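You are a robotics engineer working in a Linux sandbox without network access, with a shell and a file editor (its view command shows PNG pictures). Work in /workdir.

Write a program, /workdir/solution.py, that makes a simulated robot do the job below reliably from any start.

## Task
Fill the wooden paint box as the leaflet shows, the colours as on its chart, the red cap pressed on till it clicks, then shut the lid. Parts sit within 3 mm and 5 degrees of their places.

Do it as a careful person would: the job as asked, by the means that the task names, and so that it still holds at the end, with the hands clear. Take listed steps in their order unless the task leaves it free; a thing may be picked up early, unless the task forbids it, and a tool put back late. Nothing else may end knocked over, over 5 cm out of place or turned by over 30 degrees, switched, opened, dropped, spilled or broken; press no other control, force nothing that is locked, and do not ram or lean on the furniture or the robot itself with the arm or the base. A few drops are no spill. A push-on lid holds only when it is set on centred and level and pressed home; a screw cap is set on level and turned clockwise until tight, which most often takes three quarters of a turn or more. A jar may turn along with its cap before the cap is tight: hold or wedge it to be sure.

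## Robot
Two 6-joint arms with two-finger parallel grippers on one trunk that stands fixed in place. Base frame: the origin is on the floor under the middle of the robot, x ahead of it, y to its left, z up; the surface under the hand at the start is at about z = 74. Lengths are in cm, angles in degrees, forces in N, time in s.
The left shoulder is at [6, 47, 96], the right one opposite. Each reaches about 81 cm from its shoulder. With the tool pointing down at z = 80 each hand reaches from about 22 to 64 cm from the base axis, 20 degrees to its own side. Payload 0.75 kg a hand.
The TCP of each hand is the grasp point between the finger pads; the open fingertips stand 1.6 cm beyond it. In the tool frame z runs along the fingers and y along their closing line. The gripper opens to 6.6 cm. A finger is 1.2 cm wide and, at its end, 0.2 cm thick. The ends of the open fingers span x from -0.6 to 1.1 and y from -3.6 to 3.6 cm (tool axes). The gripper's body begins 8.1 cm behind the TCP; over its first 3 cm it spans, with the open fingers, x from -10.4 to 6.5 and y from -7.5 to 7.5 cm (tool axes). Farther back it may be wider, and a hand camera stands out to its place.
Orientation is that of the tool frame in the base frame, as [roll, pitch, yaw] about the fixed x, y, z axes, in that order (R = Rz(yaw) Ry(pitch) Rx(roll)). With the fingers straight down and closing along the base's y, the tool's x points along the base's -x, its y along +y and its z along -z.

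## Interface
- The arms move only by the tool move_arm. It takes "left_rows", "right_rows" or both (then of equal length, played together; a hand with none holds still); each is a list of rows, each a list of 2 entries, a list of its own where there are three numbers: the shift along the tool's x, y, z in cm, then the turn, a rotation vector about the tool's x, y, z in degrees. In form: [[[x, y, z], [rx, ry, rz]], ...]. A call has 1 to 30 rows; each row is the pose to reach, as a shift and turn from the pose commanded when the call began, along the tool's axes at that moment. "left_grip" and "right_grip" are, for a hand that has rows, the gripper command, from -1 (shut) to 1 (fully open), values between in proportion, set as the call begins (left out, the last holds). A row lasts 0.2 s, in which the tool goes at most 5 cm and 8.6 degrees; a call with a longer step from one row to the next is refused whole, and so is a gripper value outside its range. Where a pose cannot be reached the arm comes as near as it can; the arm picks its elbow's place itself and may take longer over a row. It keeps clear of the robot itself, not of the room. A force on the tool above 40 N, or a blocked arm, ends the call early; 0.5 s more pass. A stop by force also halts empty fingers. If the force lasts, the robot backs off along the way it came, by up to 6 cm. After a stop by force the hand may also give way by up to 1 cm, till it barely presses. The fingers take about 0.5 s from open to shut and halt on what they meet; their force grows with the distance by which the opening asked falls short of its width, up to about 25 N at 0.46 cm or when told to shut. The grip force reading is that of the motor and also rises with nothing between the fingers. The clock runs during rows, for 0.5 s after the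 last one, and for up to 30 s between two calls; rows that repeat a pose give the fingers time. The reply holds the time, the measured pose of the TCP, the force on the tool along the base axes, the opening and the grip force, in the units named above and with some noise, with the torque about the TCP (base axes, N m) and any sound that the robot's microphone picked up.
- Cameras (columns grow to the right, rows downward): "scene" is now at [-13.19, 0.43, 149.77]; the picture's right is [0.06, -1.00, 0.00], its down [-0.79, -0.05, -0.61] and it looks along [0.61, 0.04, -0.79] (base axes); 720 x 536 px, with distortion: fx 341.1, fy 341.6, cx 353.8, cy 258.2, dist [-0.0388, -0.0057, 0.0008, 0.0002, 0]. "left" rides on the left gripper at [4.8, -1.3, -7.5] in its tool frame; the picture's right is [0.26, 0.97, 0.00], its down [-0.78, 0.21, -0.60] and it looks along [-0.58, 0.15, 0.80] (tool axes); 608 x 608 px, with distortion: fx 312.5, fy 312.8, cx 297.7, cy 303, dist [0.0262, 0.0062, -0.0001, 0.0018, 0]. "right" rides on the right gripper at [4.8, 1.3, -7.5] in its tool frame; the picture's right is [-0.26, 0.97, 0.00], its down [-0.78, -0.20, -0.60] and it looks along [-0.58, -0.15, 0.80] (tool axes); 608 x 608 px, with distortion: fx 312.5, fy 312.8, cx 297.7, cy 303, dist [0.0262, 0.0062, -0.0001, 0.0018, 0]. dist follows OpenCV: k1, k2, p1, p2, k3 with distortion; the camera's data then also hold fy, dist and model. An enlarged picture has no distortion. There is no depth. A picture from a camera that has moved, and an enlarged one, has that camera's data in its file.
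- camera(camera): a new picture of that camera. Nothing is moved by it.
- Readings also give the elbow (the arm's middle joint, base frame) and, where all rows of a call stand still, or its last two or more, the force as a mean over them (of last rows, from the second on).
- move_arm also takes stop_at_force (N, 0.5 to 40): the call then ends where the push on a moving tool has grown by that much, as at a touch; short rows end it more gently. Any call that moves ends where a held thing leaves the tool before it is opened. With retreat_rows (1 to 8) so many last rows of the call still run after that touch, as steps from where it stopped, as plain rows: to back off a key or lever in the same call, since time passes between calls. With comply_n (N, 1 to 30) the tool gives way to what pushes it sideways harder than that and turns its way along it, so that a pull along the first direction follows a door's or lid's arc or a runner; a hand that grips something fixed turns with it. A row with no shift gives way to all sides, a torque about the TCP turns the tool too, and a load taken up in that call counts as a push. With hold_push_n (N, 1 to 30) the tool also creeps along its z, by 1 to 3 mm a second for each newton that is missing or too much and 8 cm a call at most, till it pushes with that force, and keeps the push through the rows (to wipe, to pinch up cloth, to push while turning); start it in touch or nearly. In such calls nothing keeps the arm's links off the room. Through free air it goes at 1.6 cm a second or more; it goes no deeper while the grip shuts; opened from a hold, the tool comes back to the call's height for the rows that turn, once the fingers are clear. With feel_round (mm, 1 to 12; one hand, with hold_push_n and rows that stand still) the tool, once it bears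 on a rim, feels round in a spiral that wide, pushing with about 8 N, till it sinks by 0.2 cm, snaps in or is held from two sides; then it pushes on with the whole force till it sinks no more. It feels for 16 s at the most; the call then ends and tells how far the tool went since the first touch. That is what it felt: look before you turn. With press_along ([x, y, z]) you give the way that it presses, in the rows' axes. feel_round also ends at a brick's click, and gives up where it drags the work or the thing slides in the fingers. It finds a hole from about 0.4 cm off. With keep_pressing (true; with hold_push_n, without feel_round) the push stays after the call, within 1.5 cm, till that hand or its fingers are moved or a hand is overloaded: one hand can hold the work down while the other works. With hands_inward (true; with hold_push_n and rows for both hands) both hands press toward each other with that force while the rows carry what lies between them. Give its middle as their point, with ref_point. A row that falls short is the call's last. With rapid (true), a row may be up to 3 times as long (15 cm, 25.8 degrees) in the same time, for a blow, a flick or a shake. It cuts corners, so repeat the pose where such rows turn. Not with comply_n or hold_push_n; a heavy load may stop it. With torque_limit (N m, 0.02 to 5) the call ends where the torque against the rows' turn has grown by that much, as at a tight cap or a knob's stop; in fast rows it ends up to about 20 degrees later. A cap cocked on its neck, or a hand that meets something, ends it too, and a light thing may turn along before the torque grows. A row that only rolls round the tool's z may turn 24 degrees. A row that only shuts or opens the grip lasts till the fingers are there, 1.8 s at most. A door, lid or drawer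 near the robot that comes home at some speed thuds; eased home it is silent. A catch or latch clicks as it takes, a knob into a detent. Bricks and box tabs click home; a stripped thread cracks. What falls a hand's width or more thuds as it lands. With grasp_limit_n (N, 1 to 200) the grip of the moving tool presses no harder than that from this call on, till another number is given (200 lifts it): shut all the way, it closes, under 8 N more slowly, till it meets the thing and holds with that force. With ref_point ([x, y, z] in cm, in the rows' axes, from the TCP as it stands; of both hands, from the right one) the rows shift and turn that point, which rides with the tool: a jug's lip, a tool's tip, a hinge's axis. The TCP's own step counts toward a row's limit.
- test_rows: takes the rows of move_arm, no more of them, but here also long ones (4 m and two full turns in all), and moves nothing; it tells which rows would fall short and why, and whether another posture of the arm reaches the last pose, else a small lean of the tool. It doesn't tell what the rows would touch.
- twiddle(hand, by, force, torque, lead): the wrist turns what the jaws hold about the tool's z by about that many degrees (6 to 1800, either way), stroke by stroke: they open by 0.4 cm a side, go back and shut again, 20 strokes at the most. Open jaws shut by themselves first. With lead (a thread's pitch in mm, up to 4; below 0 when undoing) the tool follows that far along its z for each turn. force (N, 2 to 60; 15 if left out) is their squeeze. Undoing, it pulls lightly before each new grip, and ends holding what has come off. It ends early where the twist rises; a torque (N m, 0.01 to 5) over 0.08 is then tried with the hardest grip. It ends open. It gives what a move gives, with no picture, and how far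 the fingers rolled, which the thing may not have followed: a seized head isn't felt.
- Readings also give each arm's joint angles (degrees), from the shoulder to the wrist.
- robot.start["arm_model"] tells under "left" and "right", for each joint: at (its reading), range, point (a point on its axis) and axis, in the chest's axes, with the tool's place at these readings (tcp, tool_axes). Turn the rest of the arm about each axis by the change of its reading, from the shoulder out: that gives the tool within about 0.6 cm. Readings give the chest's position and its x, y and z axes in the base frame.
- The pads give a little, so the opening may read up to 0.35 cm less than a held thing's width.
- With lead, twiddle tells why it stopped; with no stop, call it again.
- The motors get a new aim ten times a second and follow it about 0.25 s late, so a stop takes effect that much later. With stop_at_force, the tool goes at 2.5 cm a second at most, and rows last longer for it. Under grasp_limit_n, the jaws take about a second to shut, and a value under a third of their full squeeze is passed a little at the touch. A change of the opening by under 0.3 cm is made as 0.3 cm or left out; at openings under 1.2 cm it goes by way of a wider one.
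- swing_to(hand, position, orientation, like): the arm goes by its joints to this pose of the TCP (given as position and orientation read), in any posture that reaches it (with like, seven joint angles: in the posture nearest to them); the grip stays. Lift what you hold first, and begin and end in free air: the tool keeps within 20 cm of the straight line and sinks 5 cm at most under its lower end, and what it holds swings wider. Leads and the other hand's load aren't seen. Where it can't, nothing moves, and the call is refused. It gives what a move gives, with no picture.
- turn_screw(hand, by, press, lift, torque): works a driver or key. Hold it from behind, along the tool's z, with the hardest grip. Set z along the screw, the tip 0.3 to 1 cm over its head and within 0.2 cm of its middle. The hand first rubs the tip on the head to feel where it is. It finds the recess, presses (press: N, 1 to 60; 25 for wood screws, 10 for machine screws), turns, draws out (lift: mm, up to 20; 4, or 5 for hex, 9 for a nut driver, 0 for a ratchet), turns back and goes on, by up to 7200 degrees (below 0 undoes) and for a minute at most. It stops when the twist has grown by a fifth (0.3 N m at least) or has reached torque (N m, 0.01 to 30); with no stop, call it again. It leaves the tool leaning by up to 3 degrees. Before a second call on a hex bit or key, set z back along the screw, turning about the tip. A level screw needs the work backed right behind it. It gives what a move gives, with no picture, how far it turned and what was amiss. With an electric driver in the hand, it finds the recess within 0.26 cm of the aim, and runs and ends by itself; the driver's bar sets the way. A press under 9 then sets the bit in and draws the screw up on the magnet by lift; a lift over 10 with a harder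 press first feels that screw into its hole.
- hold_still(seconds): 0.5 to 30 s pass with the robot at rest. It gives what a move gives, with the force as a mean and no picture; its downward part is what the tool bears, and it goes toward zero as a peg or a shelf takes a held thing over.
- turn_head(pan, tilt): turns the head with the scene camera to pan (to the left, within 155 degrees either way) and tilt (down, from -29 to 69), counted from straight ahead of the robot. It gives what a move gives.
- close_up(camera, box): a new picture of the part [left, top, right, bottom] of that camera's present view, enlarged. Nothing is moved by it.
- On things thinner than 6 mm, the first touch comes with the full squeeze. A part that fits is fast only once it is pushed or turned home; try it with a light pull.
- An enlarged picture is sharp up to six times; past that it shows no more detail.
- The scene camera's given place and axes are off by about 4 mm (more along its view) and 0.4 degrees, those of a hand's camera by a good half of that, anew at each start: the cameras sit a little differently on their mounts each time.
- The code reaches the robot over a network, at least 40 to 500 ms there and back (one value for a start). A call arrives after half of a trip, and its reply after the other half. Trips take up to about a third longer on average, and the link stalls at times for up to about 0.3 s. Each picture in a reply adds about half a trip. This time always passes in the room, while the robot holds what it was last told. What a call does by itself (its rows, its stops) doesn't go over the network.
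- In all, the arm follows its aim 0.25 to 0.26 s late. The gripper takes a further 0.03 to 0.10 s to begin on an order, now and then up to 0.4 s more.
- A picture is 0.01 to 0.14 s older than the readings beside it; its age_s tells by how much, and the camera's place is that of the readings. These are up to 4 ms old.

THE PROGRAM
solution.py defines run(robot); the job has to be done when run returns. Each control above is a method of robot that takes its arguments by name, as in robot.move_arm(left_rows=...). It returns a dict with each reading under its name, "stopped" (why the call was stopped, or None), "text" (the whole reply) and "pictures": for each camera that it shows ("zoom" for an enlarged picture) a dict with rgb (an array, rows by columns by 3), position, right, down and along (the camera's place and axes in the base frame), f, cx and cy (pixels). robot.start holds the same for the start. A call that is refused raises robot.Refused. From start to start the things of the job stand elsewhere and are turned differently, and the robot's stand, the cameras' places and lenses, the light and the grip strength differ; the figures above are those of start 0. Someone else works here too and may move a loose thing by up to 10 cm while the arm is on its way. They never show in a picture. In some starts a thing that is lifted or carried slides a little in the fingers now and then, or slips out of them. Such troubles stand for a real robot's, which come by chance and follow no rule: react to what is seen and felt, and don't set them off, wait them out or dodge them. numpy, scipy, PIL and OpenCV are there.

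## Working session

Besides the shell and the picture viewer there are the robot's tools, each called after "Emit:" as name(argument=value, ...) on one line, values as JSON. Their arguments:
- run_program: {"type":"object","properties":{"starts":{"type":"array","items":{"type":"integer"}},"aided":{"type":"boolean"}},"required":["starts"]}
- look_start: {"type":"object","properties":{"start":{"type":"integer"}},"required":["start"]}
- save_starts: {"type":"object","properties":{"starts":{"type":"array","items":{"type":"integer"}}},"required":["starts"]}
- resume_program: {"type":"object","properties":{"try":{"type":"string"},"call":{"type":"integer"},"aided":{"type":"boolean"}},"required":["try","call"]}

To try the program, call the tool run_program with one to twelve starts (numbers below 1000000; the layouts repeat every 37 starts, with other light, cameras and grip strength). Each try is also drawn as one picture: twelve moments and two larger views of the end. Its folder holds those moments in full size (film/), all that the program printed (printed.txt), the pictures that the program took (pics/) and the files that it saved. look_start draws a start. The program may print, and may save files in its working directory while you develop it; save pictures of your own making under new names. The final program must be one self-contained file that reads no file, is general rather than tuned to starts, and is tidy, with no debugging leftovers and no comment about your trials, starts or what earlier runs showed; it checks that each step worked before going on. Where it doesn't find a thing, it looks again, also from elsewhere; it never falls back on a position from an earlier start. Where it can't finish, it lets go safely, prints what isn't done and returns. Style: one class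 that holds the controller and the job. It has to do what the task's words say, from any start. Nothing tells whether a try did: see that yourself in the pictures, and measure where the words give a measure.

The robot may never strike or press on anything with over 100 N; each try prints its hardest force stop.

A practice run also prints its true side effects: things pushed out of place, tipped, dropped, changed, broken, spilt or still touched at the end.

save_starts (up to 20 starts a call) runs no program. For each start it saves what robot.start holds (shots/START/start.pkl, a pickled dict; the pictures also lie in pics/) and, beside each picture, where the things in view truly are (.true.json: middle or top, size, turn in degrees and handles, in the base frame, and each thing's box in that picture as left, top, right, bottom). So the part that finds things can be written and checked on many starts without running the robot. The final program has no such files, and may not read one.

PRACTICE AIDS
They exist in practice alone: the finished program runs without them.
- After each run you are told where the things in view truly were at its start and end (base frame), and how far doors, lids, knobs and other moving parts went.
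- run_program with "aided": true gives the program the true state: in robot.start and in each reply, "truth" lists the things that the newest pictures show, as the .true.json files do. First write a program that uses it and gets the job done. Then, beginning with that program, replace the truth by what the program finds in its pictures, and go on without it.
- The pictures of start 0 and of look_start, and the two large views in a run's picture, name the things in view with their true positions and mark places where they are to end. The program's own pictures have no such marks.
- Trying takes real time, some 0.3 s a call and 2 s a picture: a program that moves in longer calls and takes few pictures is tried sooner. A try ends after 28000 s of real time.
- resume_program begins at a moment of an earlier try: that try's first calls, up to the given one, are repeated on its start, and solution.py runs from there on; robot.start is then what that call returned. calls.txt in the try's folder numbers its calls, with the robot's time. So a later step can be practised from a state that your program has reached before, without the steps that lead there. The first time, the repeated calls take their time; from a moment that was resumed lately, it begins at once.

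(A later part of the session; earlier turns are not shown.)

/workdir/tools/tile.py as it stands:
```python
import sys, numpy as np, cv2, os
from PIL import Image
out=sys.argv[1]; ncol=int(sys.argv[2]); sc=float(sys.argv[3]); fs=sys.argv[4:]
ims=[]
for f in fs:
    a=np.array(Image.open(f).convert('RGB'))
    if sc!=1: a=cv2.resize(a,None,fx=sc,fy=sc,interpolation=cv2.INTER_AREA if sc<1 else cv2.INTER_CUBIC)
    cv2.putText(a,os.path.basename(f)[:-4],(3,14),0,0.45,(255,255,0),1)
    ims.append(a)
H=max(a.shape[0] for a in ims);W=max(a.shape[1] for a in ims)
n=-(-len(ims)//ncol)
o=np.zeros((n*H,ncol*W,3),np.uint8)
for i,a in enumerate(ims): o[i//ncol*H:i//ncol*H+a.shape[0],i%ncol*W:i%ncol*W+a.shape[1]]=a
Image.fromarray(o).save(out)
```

```bash
cd /workdir; grep -n "teal" runs/034_start173/log.txt | cut -c1-210 | head -70
```

```text
129: 492.0 #316 PLAN teal left az 180 lean 7 cost 0.8 stage None
130: 503.3 #320 sight teal [ 0.16 -0.29 -0.24] [ 0.2 -0.8 -0. ] met 0.83 n 322 disc 0.07 
131: 506.4 #323 sight teal [ 0.01 -0.   -0.01] [-0.1 -0.3  0. ] met 0.72 n 277 disc 0.08 
132: 509.8 #326 grip teal [-0.04 -0.02  0.03] [ 0.  -0.  -0.1]
133: 517.3 #331 load teal [0.01 0.06 0.01] [ 0.2  0.  -0. ] met 0.86 n 273 disc 0.18 tilt 11
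135: 519.4 #333 over teal (-1, 1) corner [ 0.24 -0.32  0.28] rot [-5.9 -9.5 -0.1] F [-7.7, 6.5, 1.2] w 3.7 q [ 40.  45.  75.  19.  56. -63.] trim [ 0.02  0.11 -0.28  0.03  0.04  0.13]
136: 520.6 #334 settled teal (-1, 1) corner [ 0.31 -0.28 -0.26] rot [-6.  -9.7  0. ] F [-6.8, 4.9, 4.0] w 3.7 q [ 40.  45.  75.  19.  56. -63.] trim [ 0.02  0.11 -0.28  0.03  0.04  0.13]
137: 521.9 #335 pushed teal (-1, 1) corner [-0.97  0.87 -0.27] rot [-5.  -8.8  0.2] F [-11.9, 7.2, 4.2] w 3.7 q [ 39.  45.  75.  18.  56. -63.] trim [ 0.02  0.11 -0.28  0.03  0.04  0.13]
138: 523.3 #336 sunk teal (-1, 1) corner [-0.92  1.1  -0.31] rot [-4.4 -8.9 -0.2] F [-0.6, -1.6, 12.4] w 3.7 q [ 39.  45.  75.  18.  55. -64.] trim [ 0.02  0.11 -0.28  0.03  0.04  0.13]
139: 526.8 #340 load teal [-0.02 -0.01  0.01] [-0.3  0.2 -0. ] met 0.87 n 275 disc 0.19 tilt 11
141: 528.8 #342 over teal (-1, 1) corner [ 0.38 -0.28  0.3 ] rot [-6.  -9.8  0.1] F [1.3, -0.6, 3.3] w 3.7 q [ 40.  45.  75.  20.  56. -63.] trim [-0.01  0.1   0.03 -0.03 -0.08  0.09]
142: 531.1 #344 settled teal (-1, 1) corner [ 0.3  -0.28 -0.27] rot [-6.1 -9.5 -0. ] F [0.6, -1.1, -0.5] w 3.7 q [ 40.  45.  75.  19.  56. -63.] trim [ 0.01  0.07  0.12 -0.02 -0.19  0.09]
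143: 532.3 #345 pushed teal (-1, 1) corner [-0.19  0.27 -0.26] rot [-5.3 -9.2 -0.3] F [-10.4, 5.0, 4.5] w 3.7 q [ 40.  45.  75.  19.  55. -63.] trim [ 0.01  0.07  0.12 -0.02 -0.19  0.09]
144: 533.7 #346 sunk teal (-1, 1) corner [-0.94  0.97 -0.29] rot [-4.4 -8.6 -0.1] F [-4.6, 0.2, 12.5] w 3.7 q [ 39.  45.  75.  18.  55. -63.] trim [ 0.01  0.07  0.12 -0.02 -0.19  0.09]
145: 537.5 #350 load teal [-0.02 -0.04  0.02] [0.3 0.5 0.1] met 0.92 n 279 disc 0.15 tilt 10
147: 538.8 #351 over teal (-1, -1) corner [0.34 0.4  0.4 ] rot [ 6.3 -9.6 -0.2] F [-1.6, 1.0, 2.7] w 3.7 q [ 43.  39.  86.  14.  40. -61.] trim [-0.02  0.04  0.03  0.1   0.06  0.01]
148: 542.6 #355 settled teal (-1, -1) corner [ 0.38  0.06 -0.38] rot [ 5.4 -9.8  0.2] F [1.6, -2.2, -5.3] w 3.7 q [ 43.  40.  86.  15.  40. -61.] trim [-0.01 -0.14 -0.07 -0.01  0.1  -0.03]
149: 543.8 #356 pushed teal (-1, -1) corner [-0.16 -0.24 -0.28] rot [ 6.  -9.4 -0.5] F [9.0, -9.2, -3.5] w 3.7 q [ 43.  39.  88.  15.  39. -62.] trim [-0.01 -0.14 -0.07 -0.01  0.1  -0.03]
150: 545.2 #357 sunk teal (-1, -1) corner [-0.18 -0.24 -0.34] rot [ 6.2 -9.5 -0.4] F [-1.5, -0.1, 10.9] w 3.7 q [ 43.  39.  88.  15.  38. -62.] trim [-0.01 -0.14 -0.07 -0.01  0.1  -0.03]
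151: 546.5 #358 pushed teal (-1, -1) corner [-0.4  -0.39 -0.3 ] rot [ 5.6 -9.  -0.6] F [9.0, -8.1, -2.6] w 3.7 q [ 43.  39.  88.  14.  39. -62.] trim [-0.01 -0.14 -0.07 -0.01  0.1  -0.03]
152: 547.9 #359 sunk teal (-1, -1) corner [-0.49 -0.32 -0.37] rot [ 5.8 -8.9 -0.8] F [1.0, -0.2, 11.6] w 3.7 q [ 43.  39.  88.  14.  39. -62.] trim [-0.01 -0.14 -0.07 -0.01  0.1  -0.03]
153: 552.1 #363 load teal [-0.03  0.01 -0.  ] [-0.2  1.8  0.3] met 0.83 n 255 disc 0.13 tilt 13
155: 555.0 #366 over teal (1, -1) corner [-0.25  0.3   0.41] rot [ 6.   9.3 -0.2] F [-9.8, 10.9, 1.4] w 3.7 q [ 49.  45.  72.  -6.  58. -43.] trim [-0.02  0.32 -0.45 -0.17  0.2   0.06]
156: 558.8 #370 settled teal (1, -1) corner [-0.33  0.27 -0.39] rot [ 5.9  9.5 -0.1] F [10.2, -11.6, -4.6] w 3.7 q [ 49.  46.  72.  -6.  57. -43.] trim [ 0.08 -0.02 -0.33 -0.18  0.21  0.25]
157: 560.0 #371 pushed teal (1, -1) corner [ 1.1  -1.03 -0.28] rot [ 5.2  8.6 -0. ] F [3.5, -4.2, -1.1] w 3.7 q [ 50.  46.  72.  -5.  57. -42.] trim [ 0.08 -0.02 -0.33 -0.18  0.21  0.25]
158: 561.6 #372 sunk teal (1, -1) corner [ 1.21 -0.91 -0.33] rot [5.5 8.2 0.1] F [1.3, -1.6, 10.0] w 3.7 q [ 50.  46.  72.  -5.  57. -42.] trim [ 0.08 -0.02 -0.33 -0.18  0.21  0.25]
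159: 562.9 #373 ERR teal the teal does not go into its place
160: 576.4 #379 load teal [-0.01 -0.03  0.  ] [-0.4  0.  -0.3] met 0.80 n 242 disc 0.13 
162: 588.1 #388 PLAN teal left az 180 lean 7 cost 0.8 stage None
163: 597.4 #391 sight teal [ 0.17 -0.24 -0.28] [ 0.1 -0.8 -0.1] met 0.83 n 319 disc 0.09 
164: 599.9 #394 sight teal [ 0.04 -0.03 -0.01] [-0.1 -0.2 -0. ] met 0.71 n 275 disc 0.09 
165: 602.4 #396 grip teal [-0.06 -0.02  0.04] [ 0.2  0.  -0.1]
166: 609.9 #401 load teal [-0.03  0.05  0.07] [0.8 0.3 0.2] met 0.84 n 258 disc 0.16 tilt 12
168: 612.8 #404 over teal (-1, -1) corner [0.18 0.22 0.24] rot [ 5.9 -9.5  0.1] F [-9.2, 9.6, 1.7] w 3.7 q [ 43.  39.  86.  14.  41. -60.] trim [ 0.11  0.33 -0.72 -0.2   0.24  0.21]
169: 614.0 #405 settled teal (-1, -1) corner [ 0.23  0.34 -0.31] rot [ 5.9 -9.5  0.2] F [-8.4, 8.0, 1.9] w 3.7 q [ 43.  40.  86.  14.  40. -60.] trim [ 0.11  0.33 -0.72 -0.2   0.24  0.21]
170: 615.2 #406 pushed teal (-1, -1) corner [ 0.11 -0.03 -0.41] rot [ 6.3 -9.7 -0.4] F [10.5, -10.2, -4.6] w 3.7 q [ 43.  39.  87.  14.  39. -61.] trim [ 0.11  0.33 -0.72 -0.2   0.24  0.21]
171: 616.6 #407 sunk teal (-1, -1) corner [ 0.14  0.03 -0.45] rot [ 6.4 -9.6 -0.3] F [0.4, -2.9, 9.0] w 3.7 q [ 43.  40.  87.  14.  39. -61.] trim [ 0.11  0.33 -0.72 -0.2   0.24  0.21]
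172: 617.9 #408 pushed teal (-1, -1) corner [ 0.02 -0.11 -0.42] rot [ 6.1 -9.2 -0.3] F [10.9, -11.3, -4.0] w 3.7 q [ 43.  40.  87.  14.  40. -61.] trim [ 0.11  0.33 -0.72 -0.2   0.24  0.21]
173: 619.3 #409 sunk teal (-1, -1) corner [-0.04 -0.12 -0.43] rot [ 6.1 -9.3 -0.5] F [-5.4, 3.8, 11.6] w 3.7 q [ 43.  39.  87.  14.  40. -61.] trim [ 0.11  0.33 -0.72 -0.2   0.24  0.21]
174: 622.8 #413 load teal [ 0.01 -0.03  0.  ] [-0.8 -0.1 -0.1] met 0.87 n 263 disc 0.16 tilt 10
176: 624.8 #415 over teal (-1, -1) corner [0.23 0.28 0.23] rot [ 6.2 -9.4 -0.1] F [-3.6, 5.9, 3.0] w 3.7 q [ 43.  39.  87.  13.  40. -59.] trim [ 0.03  0.13 -0.2   0.12  0.18 -0.02]
177: 628.5 #419 settled teal (-1, -1) corner [ 0.24  0.12 -0.32] rot [ 5.7 -9.4 -0.2] F [-7.7, 5.7, 1.9] w 3.7 q [ 43.  40.  87.  13.  39. -60.] trim [-0.07  0.21 -0.36  0.    0.17 -0.04]
178: 629.8 #420 pushed teal (-1, -1) corner [ 0.04 -0.03 -0.31] rot [ 6.2 -9.7 -0.1] F [7.7, -9.9, -3.4] w 3.7 q [ 43.  39.  88.  14.  38. -60.] trim [-0.07  0.21 -0.36  0.    0.17 -0.04]
179: 631.3 #421 sunk teal (-1, -1) corner [-0.05 -0.09 -0.39] rot [ 6.2 -9.7 -0.3] F [-1.4, -1.6, 12.2] w 3.7 q [ 43.  39.  89.  14.  38. -61.] trim [-0.07  0.21 -0.36  0.    0.17 -0.04]
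180: 632.5 #422 pushed teal (-1, -1) corner [-0.23 -0.26 -0.38] rot [ 5.7 -9.1 -0.5] F [8.7, -9.2, -0.6] w 3.7 q [ 43.  39.  88.  13.  39. -60.] trim [-0.07  0.21 -0.36  0.    0.17 -0.04]
181: 633.9 #423 sunk teal (-1, -1) corner [-0.2  -0.2  -0.44] rot [ 5.9 -9.3 -0.3] F [-1.8, -0.3, 12.9] w 3.7 q [ 43.  39.  89.  13.  38. -60.] trim [-0.07  0.21 -0.36  0.    0.17 -0.04]
182: 638.1 #427 load teal [-0.08 -0.02  0.03] [-0.2  3.7  0.7] met 0.90 n 272 disc 0.13 tilt 15
184: 640.2 #429 over teal (1, -1) corner [-0.29  0.18  0.24] rot [5.8 9.3 0. ] F [5.7, -6.6, -4.9] w 3.7 q [ 48.  44.  75.  -5.  55. -44.] trim [ 0.05 -0.05 -0.12 -0.08  0.1  -0.07]
185: 643.0 #432 settled teal (1, -1) corner [-0.31  0.23 -0.29] rot [ 5.9  9.4 -0.1] F [-8.4, 9.4, 2.2] w 3.7 q [ 48.  45.  75.  -5.  55. -44.] trim [ 0.08  0.11 -0.28 -0.08  0.25 -0.03]
186: 644.2 #433 pushed teal (1, -1) corner [ 1.11 -0.95 -0.19] rot [ 5.3  8.5 -0.4] F [-2.6, 3.2, 1.5] w 3.7 q [ 50.  45.  75.  -4.  55. -43.] trim [ 0.08  0.11 -0.28 -0.08  0.25 -0.03]
187: 645.7 #434 sunk teal (1, -1) corner [ 1.14 -0.88 -0.32] rot [ 5.4  8.5 -0.2] F [-6.6, 7.9, 11.3] w 3.7 q [ 50.  45.  74.  -4.  55. -43.] trim [ 0.08  0.11 -0.28 -0.08  0.25 -0.03]
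188: 649.4 #438 load teal [-0.01  0.01  0.01] [0.2 0.2 0.2] met 0.87 n 265 disc 0.16 tilt 12
190: 651.4 #440 over teal (1, 1) corner [-0.4  -0.28  0.27] rot [-6.1  9.6 -0. ] F [-13.4, 12.3, 1.8] w 3.7 q [ 45.  51.  62.   4.  71. -50.] trim [ 0.11  0.1  -0.24  0.04  0.05 -0.1 ]
191: 655.0 #444 settled teal (1, 1) corner [-0.31 -0.37 -0.41] rot [-5.9  9.7 -0.2] F [-0.2, 1.2, -3.2] w 3.7 q [ 45.  51.  62.   4.  70. -50.] trim [ 0.1   0.06 -0.69  0.16  0.43  0.1 ]
192: 656.2 #445 pushed teal (1, 1) corner [ 0.25  0.2  -0.09] rot [-5.7  9.2  0. ] F [-11.8, 12.9, 2.1] w 3.7 q [ 45.  52.  60.   4.  71. -49.] trim [ 0.1   0.06 -0.69  0.16  0.43  0.1 ]
193: 657.6 #446 sunk teal (1, 1) corner [ 0.46  0.47 -0.23] rot [-5.1  8.8  0.1] F [-8.0, 6.8, 8.8] w 3.7 q [ 45.  53.  59.   4.  70. -49.] trim [ 0.1   0.06 -0.69  0.16  0.43  0.1 ]
194: 658.9 #447 ERR teal the teal does not go into its place
195: 672.3 #453 load teal [ 0.   -0.04 -0.01] [-0.8  0.  -0.7] met 0.82 n 246 disc 0.12 
197: 683.8 #462 PLAN teal left az 90 lean -0 cost 1.5 stage None
198: 692.6 #465 sight teal [-0.    0.26 -0.18] [-0.6 -0.5  0.1] met 0.75 n 277 disc 0.08 
199: 695.4 #468 sight teal [ 0.01 -0.03 -0.02] [-0.2  1.  -0.3] met 0.67 n 278 disc 0.08 
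200: 697.8 #470 grip teal [ 0.02  0.07 -0.07] [0.1 0.1 0.1]
201: 711.6 #476 load teal [0.06 0.07 0.07] [ 0.3 -1.4  0.2] met 0.86 n 262 disc 0.08 tilt 10
203: 714.7 #479 over teal (1, -1) corner [-0.07  0.38  0.44] rot [6.1 9.4 0. ] F [3.1, -5.4, -3.3] w 2.3 q [  52.   50.   63.  -14.   71. -126.] trim [-0.12  0.1  -0.07 -0.01  0.03 -0.29]
204: 716.9 #481 settled teal (1, -1) corner [-0.37  0.31 -0.35] rot [ 6.   9.4 -0.1] F [-2.9, 4.2, 2.7] w 2.3 q [  52.   51.   64.  -14.   70. -126.] trim [-0.08  0.17 -0.25 -0.04  0.19 -0.2 ]
205: 718.1 #482 pushed teal (1, -1) corner [ 0.14 -0.14 -0.28] rot [5.6 9.  0.4] F [-3.5, 10.5, 2.5] w 2.3 q [  52.   51.   64.  -14.   70. -125.] trim [-0.08  0.17 -0.25 -0.04  0.19 -0.2 ]
206: 719.5 #483 sunk teal (1, -1) corner [ 0.19 -0.09 -0.39] rot [5.4 8.5 0.7] F [-2.4, 11.7, 10.5] w 2.3 q [  52.   51.   64.  -13.   70. -125.] trim [-0.08  0.17 -0.25 -0.04  0.19 -0.2 ]
207: 720.7 #484 pushed teal (1, -1) corner [ 1.77 -1.76 -0.3 ] rot [ 4.5  7.7 -0.8] F [-0.4, 3.1, 2.1] w 2.3 q [  54.   51.   63.  -12.   70. -126.] trim [-0.08  0.17 -0.25 -0.04  0.19 -0.2 ]
208: 722.1 #485 sunk teal (1, -1) corner [ 1.99 -1.75 -0.34] rot [ 4.5  7.1 -0.6] F [-2.7, 8.0, 11.5] w 2.3 q [  54.   51.   63.  -12.   70. -126.] trim [-0.08  0.17 -0.25 -0.04  0.19 -0.2 ]
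209: 725.7 #489 load teal [-0.   -0.1   0.05] [-4.3  0.1 -0.3] met 0.79 n 240 disc 0.07 tilt 10
```

```bash
cd /workdir; sed -n 100,240p runs/034_start173/log.txt | grep -E " box | snug | seat | sunk |PLAN" | cut -c1-130; ls runs/034_start173 | grep -E "n03[3-5]|n04[89]|n05[0-2]"
```

```text
 403.3 #251 box box [-0.03  0.11 -0.  ] [ 0.1 -0.2  0.2] met 0.89 n 616  
 409.2 #256 sunk purple (1, -1) corner [-0.05 -0.06 -0.69] rot [6.7 9.3 0.6] F [5.1, 5.5, 5.6] w 3.7 q [ 41.  48.  73.  23.  40. 1
 411.5 #257 seat purple (1, -1) corner [ 0.15 -0.1  -0.78] rot [ 0.6 -0.6  0.7] F [-11.5, -11.4, 7.1] w 3.7 q [ 42.  56.  55.  15.
 417.3 #263 box box [ 0.07 -0.04 -0.02] [0.4 0.1 0. ] met 0.93 n 697  
 417.3 #263 snug purple snug 0.92 loose 0.92 discord 0.08 [ 0.01 -0.03  0.03] [-0.1  0.1  0.5]
 417.3 #263 PLAN blue left az 0 lean -15 cost 6.8 stage [38.5  -1.83]
 443.4 #278 box box [ 0.04 -0.08  0.02] [ 0.2  0.3 -0.1] met 1.00 n 499  
 450.6 #284 PLAN blue right az 180 lean -7 cost 1.7 stage None
 476.5 #302 box box [-0.04  0.08 -0.03] [ 0.1 -0.   0.2] met 0.92 n 605  
 484.2 #309 sunk blue (1, -1) corner [-0.02 -0.08 -0.79] rot [6.2 9.5 0.4] F [-5.1, -1.9, 5.3] w 3.7 q [ 40.  46.  75.  15.  43. 1
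 486.5 #310 seat blue (1, -1) corner [ 0.09 -0.09 -0.81] rot [ 0.1 -0.2  0.4] F [-12.1, -10.4, 6.6] w 3.7 q [ 41.  54.  58.   9.  
 492.0 #316 box box [ 0.04 -0.01  0.01] [-0.   0.  -0.2] met 0.94 n 705  
 492.0 #316 snug blue snug 0.83 loose 0.83 discord 0.06 [ 0.02 -0.03 -0.03] [-0.1  0.3  0.3]
 492.0 #316 PLAN teal left az 180 lean 7 cost 0.8 stage None
 517.3 #331 box box [ 0.03 -0.02 -0.03] [-0.5  0.5 -0.4] met 0.95 n 564  
 523.3 #336 sunk teal (-1, 1) corner [-0.92  1.1  -0.31] rot [-4.4 -8.9 -0.2] F [-0.6, -1.6, 12.4] w 3.7 q [ 39.  45.  75.  18.  5
 526.8 #340 box box [ 0.03 -0.02 -0.  ] [-0.2 -0.  -0.1] met 0.95 n 637  
 533.7 #346 sunk teal (-1, 1) corner [-0.94  0.97 -0.29] rot [-4.4 -8.6 -0.1] F [-4.6, 0.2, 12.5] w 3.7 q [ 39.  45.  75.  18.  55
 537.5 #350 box box [-0.01  0.    0.01] [-0.   0.1  0. ] met 0.95 n 651  
 545.2 #357 sunk teal (-1, -1) corner [-0.18 -0.24 -0.34] rot [ 6.2 -9.5 -0.4] F [-1.5, -0.1, 10.9] w 3.7 q [ 43.  39.  88.  15.  
 547.9 #359 sunk teal (-1, -1) corner [-0.49 -0.32 -0.37] rot [ 5.8 -8.9 -0.8] F [1.0, -0.2, 11.6] w 3.7 q [ 43.  39.  88.  14.  3
 552.1 #363 box box [ 0.01  0.04 -0.03] [0.1 0.3 0.2] met 0.98 n 600  
 561.6 #372 sunk teal (1, -1) corner [ 1.21 -0.91 -0.33] rot [5.5 8.2 0.1] F [1.3, -1.6, 10.0] w 3.7 q [ 50.  46.  72.  -5.  57. -
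 588.1 #388 PLAN teal left az 180 lean 7 cost 0.8 stage None
 609.9 #401 box box [ 0.04  0.16 -0.  ] [-0.5  0.4 -0.1] met 0.96 n 650  
 616.6 #407 sunk teal (-1, -1) corner [ 0.14  0.03 -0.45] rot [ 6.4 -9.6 -0.3] F [0.4, -2.9, 9.0] w 3.7 q [ 43.  40.  87.  14.  39
 619.3 #409 sunk teal (-1, -1) corner [-0.04 -0.12 -0.43] rot [ 6.1 -9.3 -0.5] F [-5.4, 3.8, 11.6] w 3.7 q [ 43.  39.  87.  14.  4
 622.8 #413 box box [-0.17 -0.09 -0.04] [-0.2 -0.   0.2] met 0.98 n 620  
 631.3 #421 sunk teal (-1, -1) corner [-0.05 -0.09 -0.39] rot [ 6.2 -9.7 -0.3] F [-1.4, -1.6, 12.2] w 3.7 q [ 43.  39.  89.  14.  
 633.9 #423 sunk teal (-1, -1) corner [-0.2  -0.2  -0.44] rot [ 5.9 -9.3 -0.3] F [-1.8, -0.3, 12.9] w 3.7 q [ 43.  39.  89.  13.  
 638.1 #427 box box [ 0.04  0.01 -0.02] [0.3 0.2 0.1] met 0.99 n 572  
 645.7 #434 sunk teal (1, -1) corner [ 1.14 -0.88 -0.32] rot [ 5.4  8.5 -0.2] F [-6.6, 7.9, 11.3] w 3.7 q [ 50.  45.  74.  -4.  55
 649.4 #438 box box [ 0.03  0.01 -0.01] [-0.1 -0.  -0.1] met 1.00 n 560  
 657.6 #446 sunk teal (1, 1) corner [ 0.46  0.47 -0.23] rot [-5.1  8.8  0.1] F [-8.0, 6.8, 8.8] w 3.7 q [ 45.  53.  59.   4.  70. 
 683.8 #462 PLAN teal left az 90 lean -0 cost 1.5 stage None
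 711.6 #476 box box [ 0.09  0.14 -0.03] [-0.1  0.4 -0.2] met 0.91 n 591  
 719.5 #483 sunk teal (1, -1) corner [ 0.19 -0.09 -0.39] rot [5.4 8.5 0.7] F [-2.4, 11.7, 10.5] w 2.3 q [  52.   51.   64.  -13.  
 722.1 #485 sunk teal (1, -1) corner [ 1.99 -1.75 -0.34] rot [ 4.5  7.1 -0.6] F [-2.7, 8.0, 11.5] w 2.3 q [  54.   51.   63.  -12.
 725.7 #489 box box [-0.   -0.03 -0.03] [-0.2  0.1 -0.1] met 0.89 n 565  
 733.4 #496 sunk teal (1, -1) corner [ 0.11 -0.23 -1.  ] rot [4.9 8.8 0.8] F [-3.1, 12.2, 7.0] w 2.3 q [  53.   50.   68.  -17.   
 735.6 #497 seat teal (1, -1) corner [ 0.21 -0.31 -0.91] rot [-0.4 -0.2  0.6] F [7.7, -10.0, -0.1] w 2.3 q [  49.   47.   72.   -6
 742.4 #504 box box [-0.08  0.2   0.01] [ 0.2 -0.   0.7] met 0.93 n 729  
 742.4 #504 snug teal snug 0.87 loose 0.87 discord 0.05 [ 0.04 -0.03 -0.1 ] [0.3 0.  0. ]
 742.4 #504 PLAN green left az 0 lean -7 cost 0.9 stage None
 767.0 #519 box box [-0.06 -0.03 -0.01] [-0.  -0.3  0.1] met 0.91 n 678  
 774.7 #526 sunk green (-1, 1) corner [-0.02  0.   -0.41] rot [-5.5 -9.1 -0.9] F [-12.2, 4.3, 13.3] w 3.7 q [ 42.  47.  72.  18.  
 777.3 #528 sunk green (-1, 1) corner [-0.02  0.   -0.44] rot [-5.2 -8.7 -1.3] F [-14.2, 2.6, 13.6] w 3.7 q [ 42.  47.  72.  18.  
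 780.9 #532 box box [ 0.   -0.01  0.  ] [-0.   0.  -0.1] met 0.91 n 677  
 788.6 #539 sunk green (-1, 1) corner [-0.05  0.02 -0.39] rot [-5.4 -9.  -1. ] F [-4.4, -1.6, 12.2] w 3.7 q [ 42.  47.  72.  18.  
 791.3 #541 sunk green (-1, 1) corner [-0.09  0.08 -0.34] rot [-5.  -8.4 -1.6] F [-10.0, -0.8, 13.4] w 3.7 q [ 42.  47.  72.  17. 
n0331_box_box.jpg
n0331_load_teal.jpg
n0340_box_box.jpg
n0340_load_teal.jpg
n0350_box_box.jpg
n0350_load_teal.jpg
n0489_box_box.jpg
n0489_load_teal.jpg
n0504_box_box.jpg
n0504_seated_teal.jpg
n0508_sight_green.jpg
n0511_sight_green.jpg
n0519_box_box.jpg
n0519_load_green.jpg
```

```bash
cd /workdir; cat src/40_parts.py
```

```text
def solid(profile, core=(0, 0), frame=np.eye(4), step=0.08, crease=0.6):
    """The edge model of a body whose level sections lie a radius outside a core rectangle.

    The profile runs from the underside's middle to the top's: rows of radius, height and the
    shade of the surface up to the next row (1 light, -1 dark, 0 either).
    """
    radius, height, shade = np.array(profile, float).T
    angles = np.radians(np.add.outer(np.arange(4) * 90, np.linspace(0, 90, 13)).ravel())
    out = np.column_stack([np.cos(angles), np.sin(angles), 0 * angles])
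    centres = np.repeat([(i * core[0], j * core[1], 0) for i, j in ((1, 1), (-1, 1), (-1, -1), (1, -1))], 13, 0)
    corners = centres + radius[:, None, None] * out + height[:, None, None] * Z
    middle = unit(out + np.roll(out, -1, 0))
    normals = unit(np.diff(height)[:, None, None] * middle - np.diff(radius)[:, None, None] * Z)
    shades = np.broadcast_to(shade[:-1, None, None], normals.shape)
    rings = [corners[1:-1], np.roll(corners, -1, 1)[1:-1], normals[:-1], normals[1:], shades[:-1], shades[1:]]
    ribs = [corners[:-1], corners[1:], np.roll(normals, 1, 1), normals, shades, shades]
    table = np.vstack([np.stack(edges, 2).reshape(-1, 6, 3) for edges in (rings, ribs)])
    ends = np.cumsum(norm(table[:, 1] - table[:, 0]))
    marks = np.arange(step / 2, ends[-1], step)
    index = np.searchsorted(ends, marks)
    start, end, normal1, normal2, shade1, shade2 = table[index].transpose(1, 0, 2)
    along = unit(end - start)
    points = end - (ends[index] - marks)[:, None] * along
    outward = unit(normal1 + normal2)
    marked = (shade1 != shade2)[:, 0] | ((normal1 * normal2).sum(1) < crease)
    onward = np.cross(outward, along) * np.sign(shade2 - shade1)

    def edges(eye):
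        sight = unit(carry(inv(frame), eye) - points)
        front1, front2 = (normal1 * sight).sum(1) > 0, (normal2 * sight).sum(1) > 0
        lighter = np.where((front1 & front2)[:, None], onward, -outward * np.where(front1[:, None], shade1, shade2))
        probes = points + np.array([0.3, 0.7, 1.2])[:, None, None] * sight
        hidden = (norm(np.maximum(np.abs(probes[..., :2]) - core, 0))
                  < np.interp(probes[..., 2], height, radius, 0, 0) - 0.05).any(0)
        shown = ((front1 != front2) | front1 & marked) & ~hidden
        return moved(frame, np.column_stack([points, along, lighter])[shown])

    return edges


def block(size, place, step):
    """The edge model of a block that stands on a place."""
    return solid([(0, 0, 0), (0.05, 0, 0), (0.05, size[2], 0), (0, size[2], 0)],
                 (size[0] / 2 - 0.05, size[1] / 2 - 0.05), pose(place), step)


LID_PIECES = (block((BOX_LENGTH, BOX_WIDTH, LID_DEPTH), (0, -BOX_WIDTH / 2, 0), 0.2),
              block((TAB_WIDTH, 1.2, 0.3), (0, -BOX_WIDTH - 0.6, 0.95), 0.1))


def lid_edges(eye):
    return np.vstack([piece(eye) for piece in LID_PIECES])


def lying(radius):
    """The frame of a round part that lies along x."""
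    return pose(radius * Z, turn(Y, 90))


def with_wells(body):
    """The mixing dish's edges: its body's and the rims of its two oval wells."""
    well = ring(0, 0, 1.7, 1.0, count=60) * np.tile([1.36, 1.25, 1], 3)
    wells = np.vstack([moved(pose(x * X), well) for x in (-1.55, 1.55)])
    return lambda eye: np.vstack([body(eye), wells]) if eye[2] > 3 else body(eye)


def on_top(colours, *points):
    """Marks on a part's upper side."""
    return [(np.array(point), Z, colours) for point in points]


def round_about(colours, size, under=None):
    """Marks in the middle of a part's sides, and on its underside."""
    sides = [(way * size / 2 + size[2] / 2 * Z, way, colours) for way in (X, Y, -X, -Y)]
    return sides + [(y * size[1] * Y, -Z, under or colours) for y in (-0.25, 0.25)]


def pan(paints):
    """A paint pan that holds one of these paints."""
    size = (2.4, 3.8, 1.7)
    return Record(size=size, period=180, azimuths=SQUARE, pinch=1.25, force=200, bite=0.3, play=0.05,
                  marks=on_top(paints, (0, -1, 1.7), (0, 1, 1.7)) + round_about(WHITE, size),
                  edges=solid([(0, 0, 0), (0.16, 0, 0), (0.16, 1.7, 1), (0.06, 1.7, -1), (0, 1.7, 0)], (1.04, 1.74)))


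PAINTS = dict(yellow=(238, 203, 41), orange=(220, 118, 46), red=(195, 56, 53), pink=(228, 141, 170),
              purple=(117, 73, 158), blue=(57, 76, 190), teal=(51, 152, 152), green=(74, 145, 60),
              beige=(212, 174, 133), brown=(108, 66, 47), grey=(140, 141, 147), black=(51, 50, 50))
WHITE, CREAM = ((250, 250, 250),), ((250, 245, 228),)
BLACK, STEEL = ((56, 55, 58),), ((70, 71, 76), (130, 132, 138))
FOAM, RED = ((243, 203, 114), (235, 175, 90)), ((180, 52, 45), (230, 85, 85), (246, 130, 130))
SQUARE, ROUND = (0, 90, 180, 270), range(0, 360, 30)
LEANS = np.arange(-135, 136, 7.5)
ANY_PAN = pan(tuple(PAINTS.values()))
PARTS = {name: pan((paint,)) for name, paint in PAINTS.items()}
PARTS['pot'] = Record(size=(3.2, 3.2, 2.0), period=30, azimuths=ROUND, pinch=0.85, force=200, bite=0.3, play=0.05,
                      marks=on_top(STEEL, (0, -0.6, 2), (0, 0.6, 2)) + round_about(STEEL + ((170, 140, 105), (120, 150, 135)), (3.2, 3.2, 1.6)),
                      edges=solid([(0, 0, 0), (1.6, 0, 0), (1.6, 1.3, 0), (1.4, 1.3, 0), (1.4, 1.84, 0),
                                   (1.29, 2, 0), (0, 2, 0)], crease=0.95))
PARTS['pad'] = Record(size=(2.6, 3.8, 1.9), period=180, azimuths=SQUARE, pinch=1.05, force=4, bite=0.45, play=0.05,
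                      marks=on_top(FOAM, (0, -1.1, 1.9), (0, 1.1, 1.9)) + round_about(FOAM, (2.6, 3.8, 1.9)),
                      edges=solid([(0, 0, 0), (0.15, 0.04, 0), (0.26, 0.15, 0), (0.3, 0.3, 0), (0.3, 1.6, 0),
                                   (0.26, 1.75, 0), (0.15, 1.86, 0), (0, 1.9, 0), (-0.1, 1.9, 0)], (1.0, 1.6)))
PARTS['dish'] = Record(size=(6.6, 3.8, 1.7), period=180, azimuths=(0, 180), pinch=1.15, force=200, bite=0.3, play=0.05,
                       marks=on_top(WHITE, (0, 1.3, 1.7), (0, -1.3, 1.7), (2.7, 1.3, 1.7), (-2.7, -1.3, 1.7))
                       + round_about(WHITE, (6.6, 3.8, 1.7)),
                       edges=with_wells(solid([(0, 0, 1), (0.03, 0, 1), (0.03, 1.7, 1), (0, 1.7, 1)], (3.27, 1.87))))
PARTS['cap'] = Record(size=(3.3, 3.3, 1.0), period=30, azimuths=ROUND, pinch=0.35, force=200, bite=0.3, play=0.05,
                      marks=on_top(RED, (1, 0, 1), (-0.5, 0.9, 1), (-0.5, -0.9, 1)) + round_about(RED, (3.3, 3.3, 1.0)),
                      edges=solid([(0, 0, 0), (1.655, 0, 0), (1.655, 0.92, 0), (1.56, 1.02, 0.1), (0, 1.02, 0)]))
PARTS['vial'] = Record(size=(6.0, 1.8, 1.8), period=360, azimuths=(0, 180), pinch=0.6, force=200, bite=0.55, play=0.2,
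                       marks=on_top(CREAM, (-1.6, 0, 1.7), (0, 0, 1.7)) + on_top(STEEL, (2.4, 0, 1.7)),
                       edges=solid([(0, -3, 0), (0.79, -3, 0), (0.91, -2.85, 0), (0.92, -2.21, 1), (0.92, 0.61, 0),
                                    (0.9, 1.1, 0), (0.77, 1.69, -1), (0.89, 1.69, -1), (0.89, 2.93, -1), (0.82, 3, -1),
                                    (0, 3, 0)], frame=lying(0.9)))
PARTS['brush'] = Record(size=(15.4, 1.15, 1.15), period=360, azimuths=(0, 180), pinch=0.3, force=200, bite=0.65, play=0.2,
                        marks=on_top(BLACK, (-3, 0, 0.6), (2, 0, 0.6)) + on_top(WHITE + CREAM, (4, 0, 0.9))
                        + on_top(((82, 63, 54),), (6, 0, 0.6)),
                        edges=solid([(0, -7.7, -1), (0.37, -7.7, -1), (0.52, -5, -1), (0.56, -2, -1), (0.58, 2.97, 0),
                                     (0.53, 5, -1), (0.5, 5.9, -1), (0.29, 6.8, -1), (0.03, 7.7, 0)],
                                    frame=lying(0.575), step=0.15))


def marks_at(part, T):
    """The marks of a part that lies at T, darker where they face away from the sky."""
    marks = []
    for point, normal, colours in part.marks:
        light = 1.0 if T[2, :3] @ normal > 0.6 else 0.55
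        marks.append((carry(T, point), T[:3, :3] @ normal, tuple(tuple(light * np.array(c)) for c in colours)))
    return marks


def discord(view, part, T):
    """How far the picture's colours are from those of the marks of a part that lies at T."""
    offs = []
    for point, _, colours in facing(marks_at(part, T), view.pose[:3, 3]):
        patch = pixels(view, [[point + (x, y, 0) for x, y in product((-0.1, 0, 0.1), repeat=2)]])
        if showing(view, patch).all():
            offs.append(min(0.6, unlike(np.median(sample(view.image, patch)[0], 0), colours)))
    return np.mean(offs or [0.3])


def leeway(part, shifts, tilt, yaw):
    """How far a part may be off, without the turn that a round one doesn't show."""
    turns = (tilt * (part.period != 360), tilt, yaw * (part.period != 30))
    return freedom(pose(part.size[2] / 2 * Z), shifts, turns)


def resting(part, R):
    """The pose of a part with these axes that touches level ground, with its middle over the origin."""
    return pose(np.abs(R[2]) @ part.size / 2 * Z, R) @ pose(-part.size[2] / 2 * Z)


def attitudes(part):
    """The ways in which a part may lie on level ground: upright, upside down, on a side."""
    if part.period == 360:
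        return [np.eye(4)]
    sides = [axis for axis, length in ((X, part.size[1]), (Y, part.size[0])) if length < 2.5 * part.size[2]]
    return [resting(part, R) for R in [np.eye(3), turn(X, 180)] + [turn(axis, 90) for axis in sides[:1 + (part.period != 30)]]]


def askew(part):
    """The ways in which a part may lean on a board's edge."""
    axes = {30: [X], 180: [X, Y], 360: []}[part.period]
    return [raised(resting(part, turn(axis, degrees)), -0.5) for axis in axes for degrees in (15, 30)]


def guesses_of(view, area, part, rest, count):
    """The likeliest poses in an area of a part that lies in an attitude."""
    span = part.period if abs(rest[2, 2]) > 0.99 else 360
    found = search(view, lambda eye: moved(rest, part.edges(carry(inv(rest), eye))[::3]), area, TABLE + 0.5,
                   np.arange(0, span, 30 if span == 30 else min(7.5, 45 / part.size[0])), 6, count,
                   marks_at(part, rest), carry(rest, hull_points(part.size))[:, 2].max())
    return [Record(pose=guess.pose @ rest, score=guess.score, view=view) for guess in found]


def sightings(tiles, part, rest, count, taken):
    """The likeliest poses in tiles (view, area) of parts of one shape and attitude, but for those on the taken blocks."""
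    guesses = [guess for tile in tiles for guess in guesses_of(*tile, part, rest, count)]
    found, middle = [], part.size[2] / 2 * Z
    level = inv(rest) @ pose(carry(rest, middle))
    for guess in sorted(guesses, key=lambda guess: -guess.score):
        spot, view = carry(guess.pose, middle), guess.view
        if len(found) == count or gap(spot[None], taken) < 0.4 or any(norm(seen.spot - spot) < 2 for seen in found):
            continue
        seen = fit(view, guess.pose, part.edges, freedom(level, (0.2, 0.2, 0.1), (0, 0, 3)))
        if seen.met < 0.8:
            tilted = fit(view, seen.pose, part.edges, leeway(part, 0.2, 10, 5))
            seen = tilted if tilted.met > seen.met + 0.1 else seen
        shown = showing(view, pixels(view, [carry(seen.pose, hull_points(part.size))])).mean()
        rarity = np.interp(tilt_of(rest), (0, 15, 30, 90), (0, 0.06, 0.08, 0.25))
        found.append(Record(pose=seen.pose, spot=carry(seen.pose, middle), view=view,
                            merit=seen.met * shown + guess.score - rarity))
    return found


def rolls_of(part, T):
    """The poses that look like T: a part that lies on its round side may be rolled."""
    if part.period != 360:
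        return [T]
    across = unit(np.cross(Z, T[:3, 0]))
    middle = part.size[2] / 2 * Z
    level = pose(carry(T, middle), np.column_stack([T[:3, 0], across, np.cross(T[:3, 0], across)]))
    return [level @ pose(R=turn(X, roll)) @ pose(-middle) for roll in range(-30, 31, 6)]


def grasp_of(part, azimuth, lean):
    """The tool's pose in a part's frame."""
    height = part.pinch if abs(lean) < 90 else part.size[2] - part.pinch
    return tips_at(height * Z, leaning(azimuth, lean))


def width_in(part, grasp):
    """How wide a part is between the fingers."""
    return part.size[0] if part.period == 30 else part.size[np.abs(grasp[:3, 1]).argmax()]


def seat_of(name):
    """A part's pose in the box's frame once it is in its place."""
    if name == 'cap':
        return seat_of('pot') @ pose((PARTS['pot'].size[2] - NECK_HEIGHT) * Z)
    return pose((*POCKETS[name][:2], -POCKET_DEPTH))


def way_of(name, corner):
    """The level direction in which a part is pushed to find the side of its place."""
    way = np.array([corner[0], corner[1] * (PARTS[name].period != 360), 0.0])
    return unit(way) if PARTS[name].period == 30 else way


def low_corner(name, corner):
    """The point of a part that goes first: a corner that finds the pocket's wall, or the cap's side that hooks the neck."""
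    return way_of(name, corner) * PARTS[name].size * (-0.5 if name == 'cap' else 0.5)


def depth_of(name):
    return NECK_HEIGHT if name == 'cap' else POCKET_DEPTH


def entry(name, corner, shift, depth, share=1.0):
    """A part's pose in the box's frame on its way in: shifted toward its stop, one corner at a depth, tilted by a share."""
    part, low = PARTS[name], low_corner(name, corner)
    rise = 0.6 if name == 'cap' else part.bite + 0.1
    tilt = turn(np.cross(Z, 2 * low * rise / np.square(part.size)), np.degrees(share))
    return seat_of(name) @ pose(shift * way_of(name, corner) + (depth_of(name) - depth) * Z) @ about(low, tilt)


def misfit(name, off):
    """How far a part that is off its seat by this pose lies beyond its play, or sticks up."""
    part = PARTS[name]
    rim = np.array(list(product((-0.5, 0.5), (-0.5, 0.5), [0]))) * part.size
    aside = carry(off, part.size[2] / 2 * Z)[:2]
    return max(np.abs(aside).max() - part.play, np.abs(carry(off, rim)[:, 2]).max() / 1.5)
```

```bash
cd /workdir; sed -n 225,300p runs/034_start173/log.txt | grep -E " snug | seat | sunk |PLAN|settled|pushed" | cut -c1-135; python3 tools/tile.py view/a.png 3 0.8 runs/034_start173/n0331_load_teal.jpg runs/034_start173/n0331_box_box.jpg runs/034_start173/n0519_load_green.jpg
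```

```text
 772.0 #524 settled green (-1, 1) corner [ 0.28 -0.25 -0.26] rot [-6.  -9.6  0.1] F [0.3, 0.2, 0.7] w 3.7 q [ 42.  47.  72.  19.  56. 1
 773.2 #525 pushed green (-1, 1) corner [-0.02 -0.01 -0.3 ] rot [-5.6 -9.3 -0.8] F [-7.5, 0.4, 2.4] w 3.7 q [ 42.  47.  72.  19.  56. 1
 774.7 #526 sunk green (-1, 1) corner [-0.02  0.   -0.41] rot [-5.5 -9.1 -0.9] F [-12.2, 4.3, 13.3] w 3.7 q [ 42.  47.  72.  18.  56. 1
 775.9 #527 pushed green (-1, 1) corner [-0.03 -0.01 -0.42] rot [-5.5 -9.1 -0.8] F [-7.2, -3.1, 4.6] w 3.7 q [ 42.  47.  72.  18.  56. 
 777.3 #528 sunk green (-1, 1) corner [-0.02  0.   -0.44] rot [-5.2 -8.7 -1.3] F [-14.2, 2.6, 13.6] w 3.7 q [ 42.  47.  72.  18.  56. 1
 786.0 #537 settled green (-1, 1) corner [ 0.34 -0.26 -0.25] rot [-5.9 -9.8 -0.1] F [-7.9, 5.5, 3.2] w 3.7 q [ 42.  47.  72.  19.  56. 
 787.2 #538 pushed green (-1, 1) corner [-0.06  0.03 -0.28] rot [-5.7 -9.3 -0.4] F [-8.5, 2.3, 4.0] w 3.7 q [ 42.  47.  72.  19.  56. 1
 788.6 #539 sunk green (-1, 1) corner [-0.05  0.02 -0.39] rot [-5.4 -9.  -1. ] F [-4.4, -1.6, 12.2] w 3.7 q [ 42.  47.  72.  18.  56. 1
 789.9 #540 pushed green (-1, 1) corner [-0.09  0.04 -0.32] rot [-5.4 -8.7 -1.1] F [-10.9, 1.6, 2.2] w 3.7 q [ 42.  47.  72.  18.  56. 
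 791.3 #541 sunk green (-1, 1) corner [-0.09  0.08 -0.34] rot [-5.  -8.4 -1.6] F [-10.0, -0.8, 13.4] w 3.7 q [ 42.  47.  72.  17.  56. 
 798.7 #548 settled green (-1, -1) corner [ 0.27  0.22 -0.34] rot [ 5.9 -9.4 -0. ] F [-10.2, 8.1, 2.3] w 3.7 q [ 45.  42.  83.  12.  40
 799.9 #549 pushed green (-1, -1) corner [ 0.02 -0.08 -0.5 ] rot [ 6.1 -9.6 -0.2] F [10.7, -11.8, -6.6] w 3.7 q [ 45.  41.  85.  12.  3
 801.3 #550 sunk green (-1, -1) corner [ 0.04 -0.07 -0.66] rot [ 6.3 -9.6 -0.3] F [-3.0, 1.6, 5.8] w 3.7 q [ 45.  41.  85.  12.  39. 12
 803.5 #551 seat green (-1, -1) corner [-0.07 -0.1  -0.9 ] rot [ 0.1  0.1 -0.2] F [-7.3, 7.9, 3.8] w 3.7 q [ 47.  48.  70.   5.  57. 13
 809.3 #557 snug green snug 0.83 loose 0.83 discord 0.02 [-0.06 -0.04 -0.06] [-0.  -0.  -0.4]
 809.3 #557 PLAN beige left az 180 lean 38 cost 10.3 stage None
 844.2 #581 settled beige (1, 1) corner [-0.2  -0.21 -0.12] rot [-6.1  9.2  0. ] F [6.8, -7.0, -1.4] w 3.7 q [ 42.  48.  72.  30.  51. 
 845.4 #582 pushed beige (1, 1) corner [ 0.08 -0.   -0.58] rot [-6.2  9.7 -0.1] F [-12.6, 12.6, 3.6] w 3.7 q [ 43.  50.  70.  29.  52. 
 846.8 #583 sunk beige (1, 1) corner [ 0.07  0.05 -0.89] rot [-5.7 10.  -0.1] F [0.0, -1.3, 8.1] w 3.7 q [ 43.  50.  70.  29.  51. -65.
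 849.0 #584 seat beige (1, 1) corner [ 0.21  0.05 -0.83] rot [ 0.7  0.6 -0.5] F [9.1, -11.2, -1.1] w 3.7 q [ 41.  46.  83.  45.  38. -8
 854.6 #590 snug beige snug 0.96 loose 0.96 discord 0.18 [-0.02  0.01 -0.  ] [ 0.3 -0.4 -0.7]
 854.6 #590 PLAN brown left az 0 lean -7 cost 1.8 stage None
 884.9 #611 settled brown (-1, -1) corner [ 0.31  0.32 -0.33] rot [ 6.2 -9.5  0. ] F [-3.1, 2.7, 2.2] w 3.7 q [ 51.  48.  70.   7.  44.
 886.1 #612 pushed brown (-1, -1) corner [-0.02 -0.15 -0.58] rot [ 6.  -9.5  0.1] F [8.3, -11.2, -5.7] w 3.7 q [ 51.  47.  72.   7.  43
 887.5 #613 sunk brown (-1, -1) corner [-0.02 -0.13 -0.67] rot [ 6.1 -9.6  0. ] F [0.4, -0.6, 5.6] w 3.7 q [ 51.  48.  72.   7.  43. 13
 889.7 #614 seat brown (-1, -1) corner [-0.14 -0.19 -0.92] rot [ 0.1 -0.1 -0.1] F [-7.7, 10.3, 4.6] w 3.7 q [ 51.  56.  55.   3.  63. 1
 895.4 #620 snug brown snug 0.78 loose 0.78 discord 0.04 [-0.06 -0.06 -0.05] [ 0.  0. -0.]
 895.4 #620 PLAN grey left az 0 lean -15 cost 2.8 stage None
 919.5 #638 settled grey (-1, -1) corner [ 0.28  0.32 -0.36] rot [ 6.1 -9.5 -0. ] F [1.5, -2.2, -2.2] w 3.7 q [ 50.  50.  69.  17.  40.
 920.7 #639 pushed grey (-1, -1) corner [-0.1  -0.11 -0.38] rot [ 6.3 -9.4 -0.3] F [12.2, -14.4, -7.4] w 3.7 q [ 51.  49.  71.  17.  39
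 922.1 #640 sunk grey (-1, -1) corner [-0.05 -0.1  -0.65] rot [ 6.6 -9.3 -0.5] F [-2.6, 1.2, 6.8] w 3.7 q [ 51.  49.  71.  16.  38. 125
 924.3 #641 seat grey (-1, -1) corner [-0.15 -0.15 -0.83] rot [ 0.5  0.3 -0.4] F [-10.2, 13.3, 6.3] w 3.7 q [ 52.  57.  53.   9.  58. 1
 930.0 #647 snug grey snug 0.86 loose 0.86 discord 0.03 [ 0.02  0.02 -0.01] [-0.   0.2  0.1]
 930.0 #647 PLAN black left az 0 lean -22 cost 4.1 stage None
 955.7 #667 settled black (-1, -1) corner [ 0.21  0.3  -0.48] rot [ 6.  -9.3  0.2] F [12.4, -13.4, -6.7] w 3.7 q [ 50.  53.  66.  27.  
 956.9 #668 pushed black (-1, -1) corner [-0.03 -0.13 -0.47] rot [ 6.1 -9.7  0. ] F [10.7, -13.0, -6.0] w 3.7 q [ 50.  52.  68.  28.  3
```

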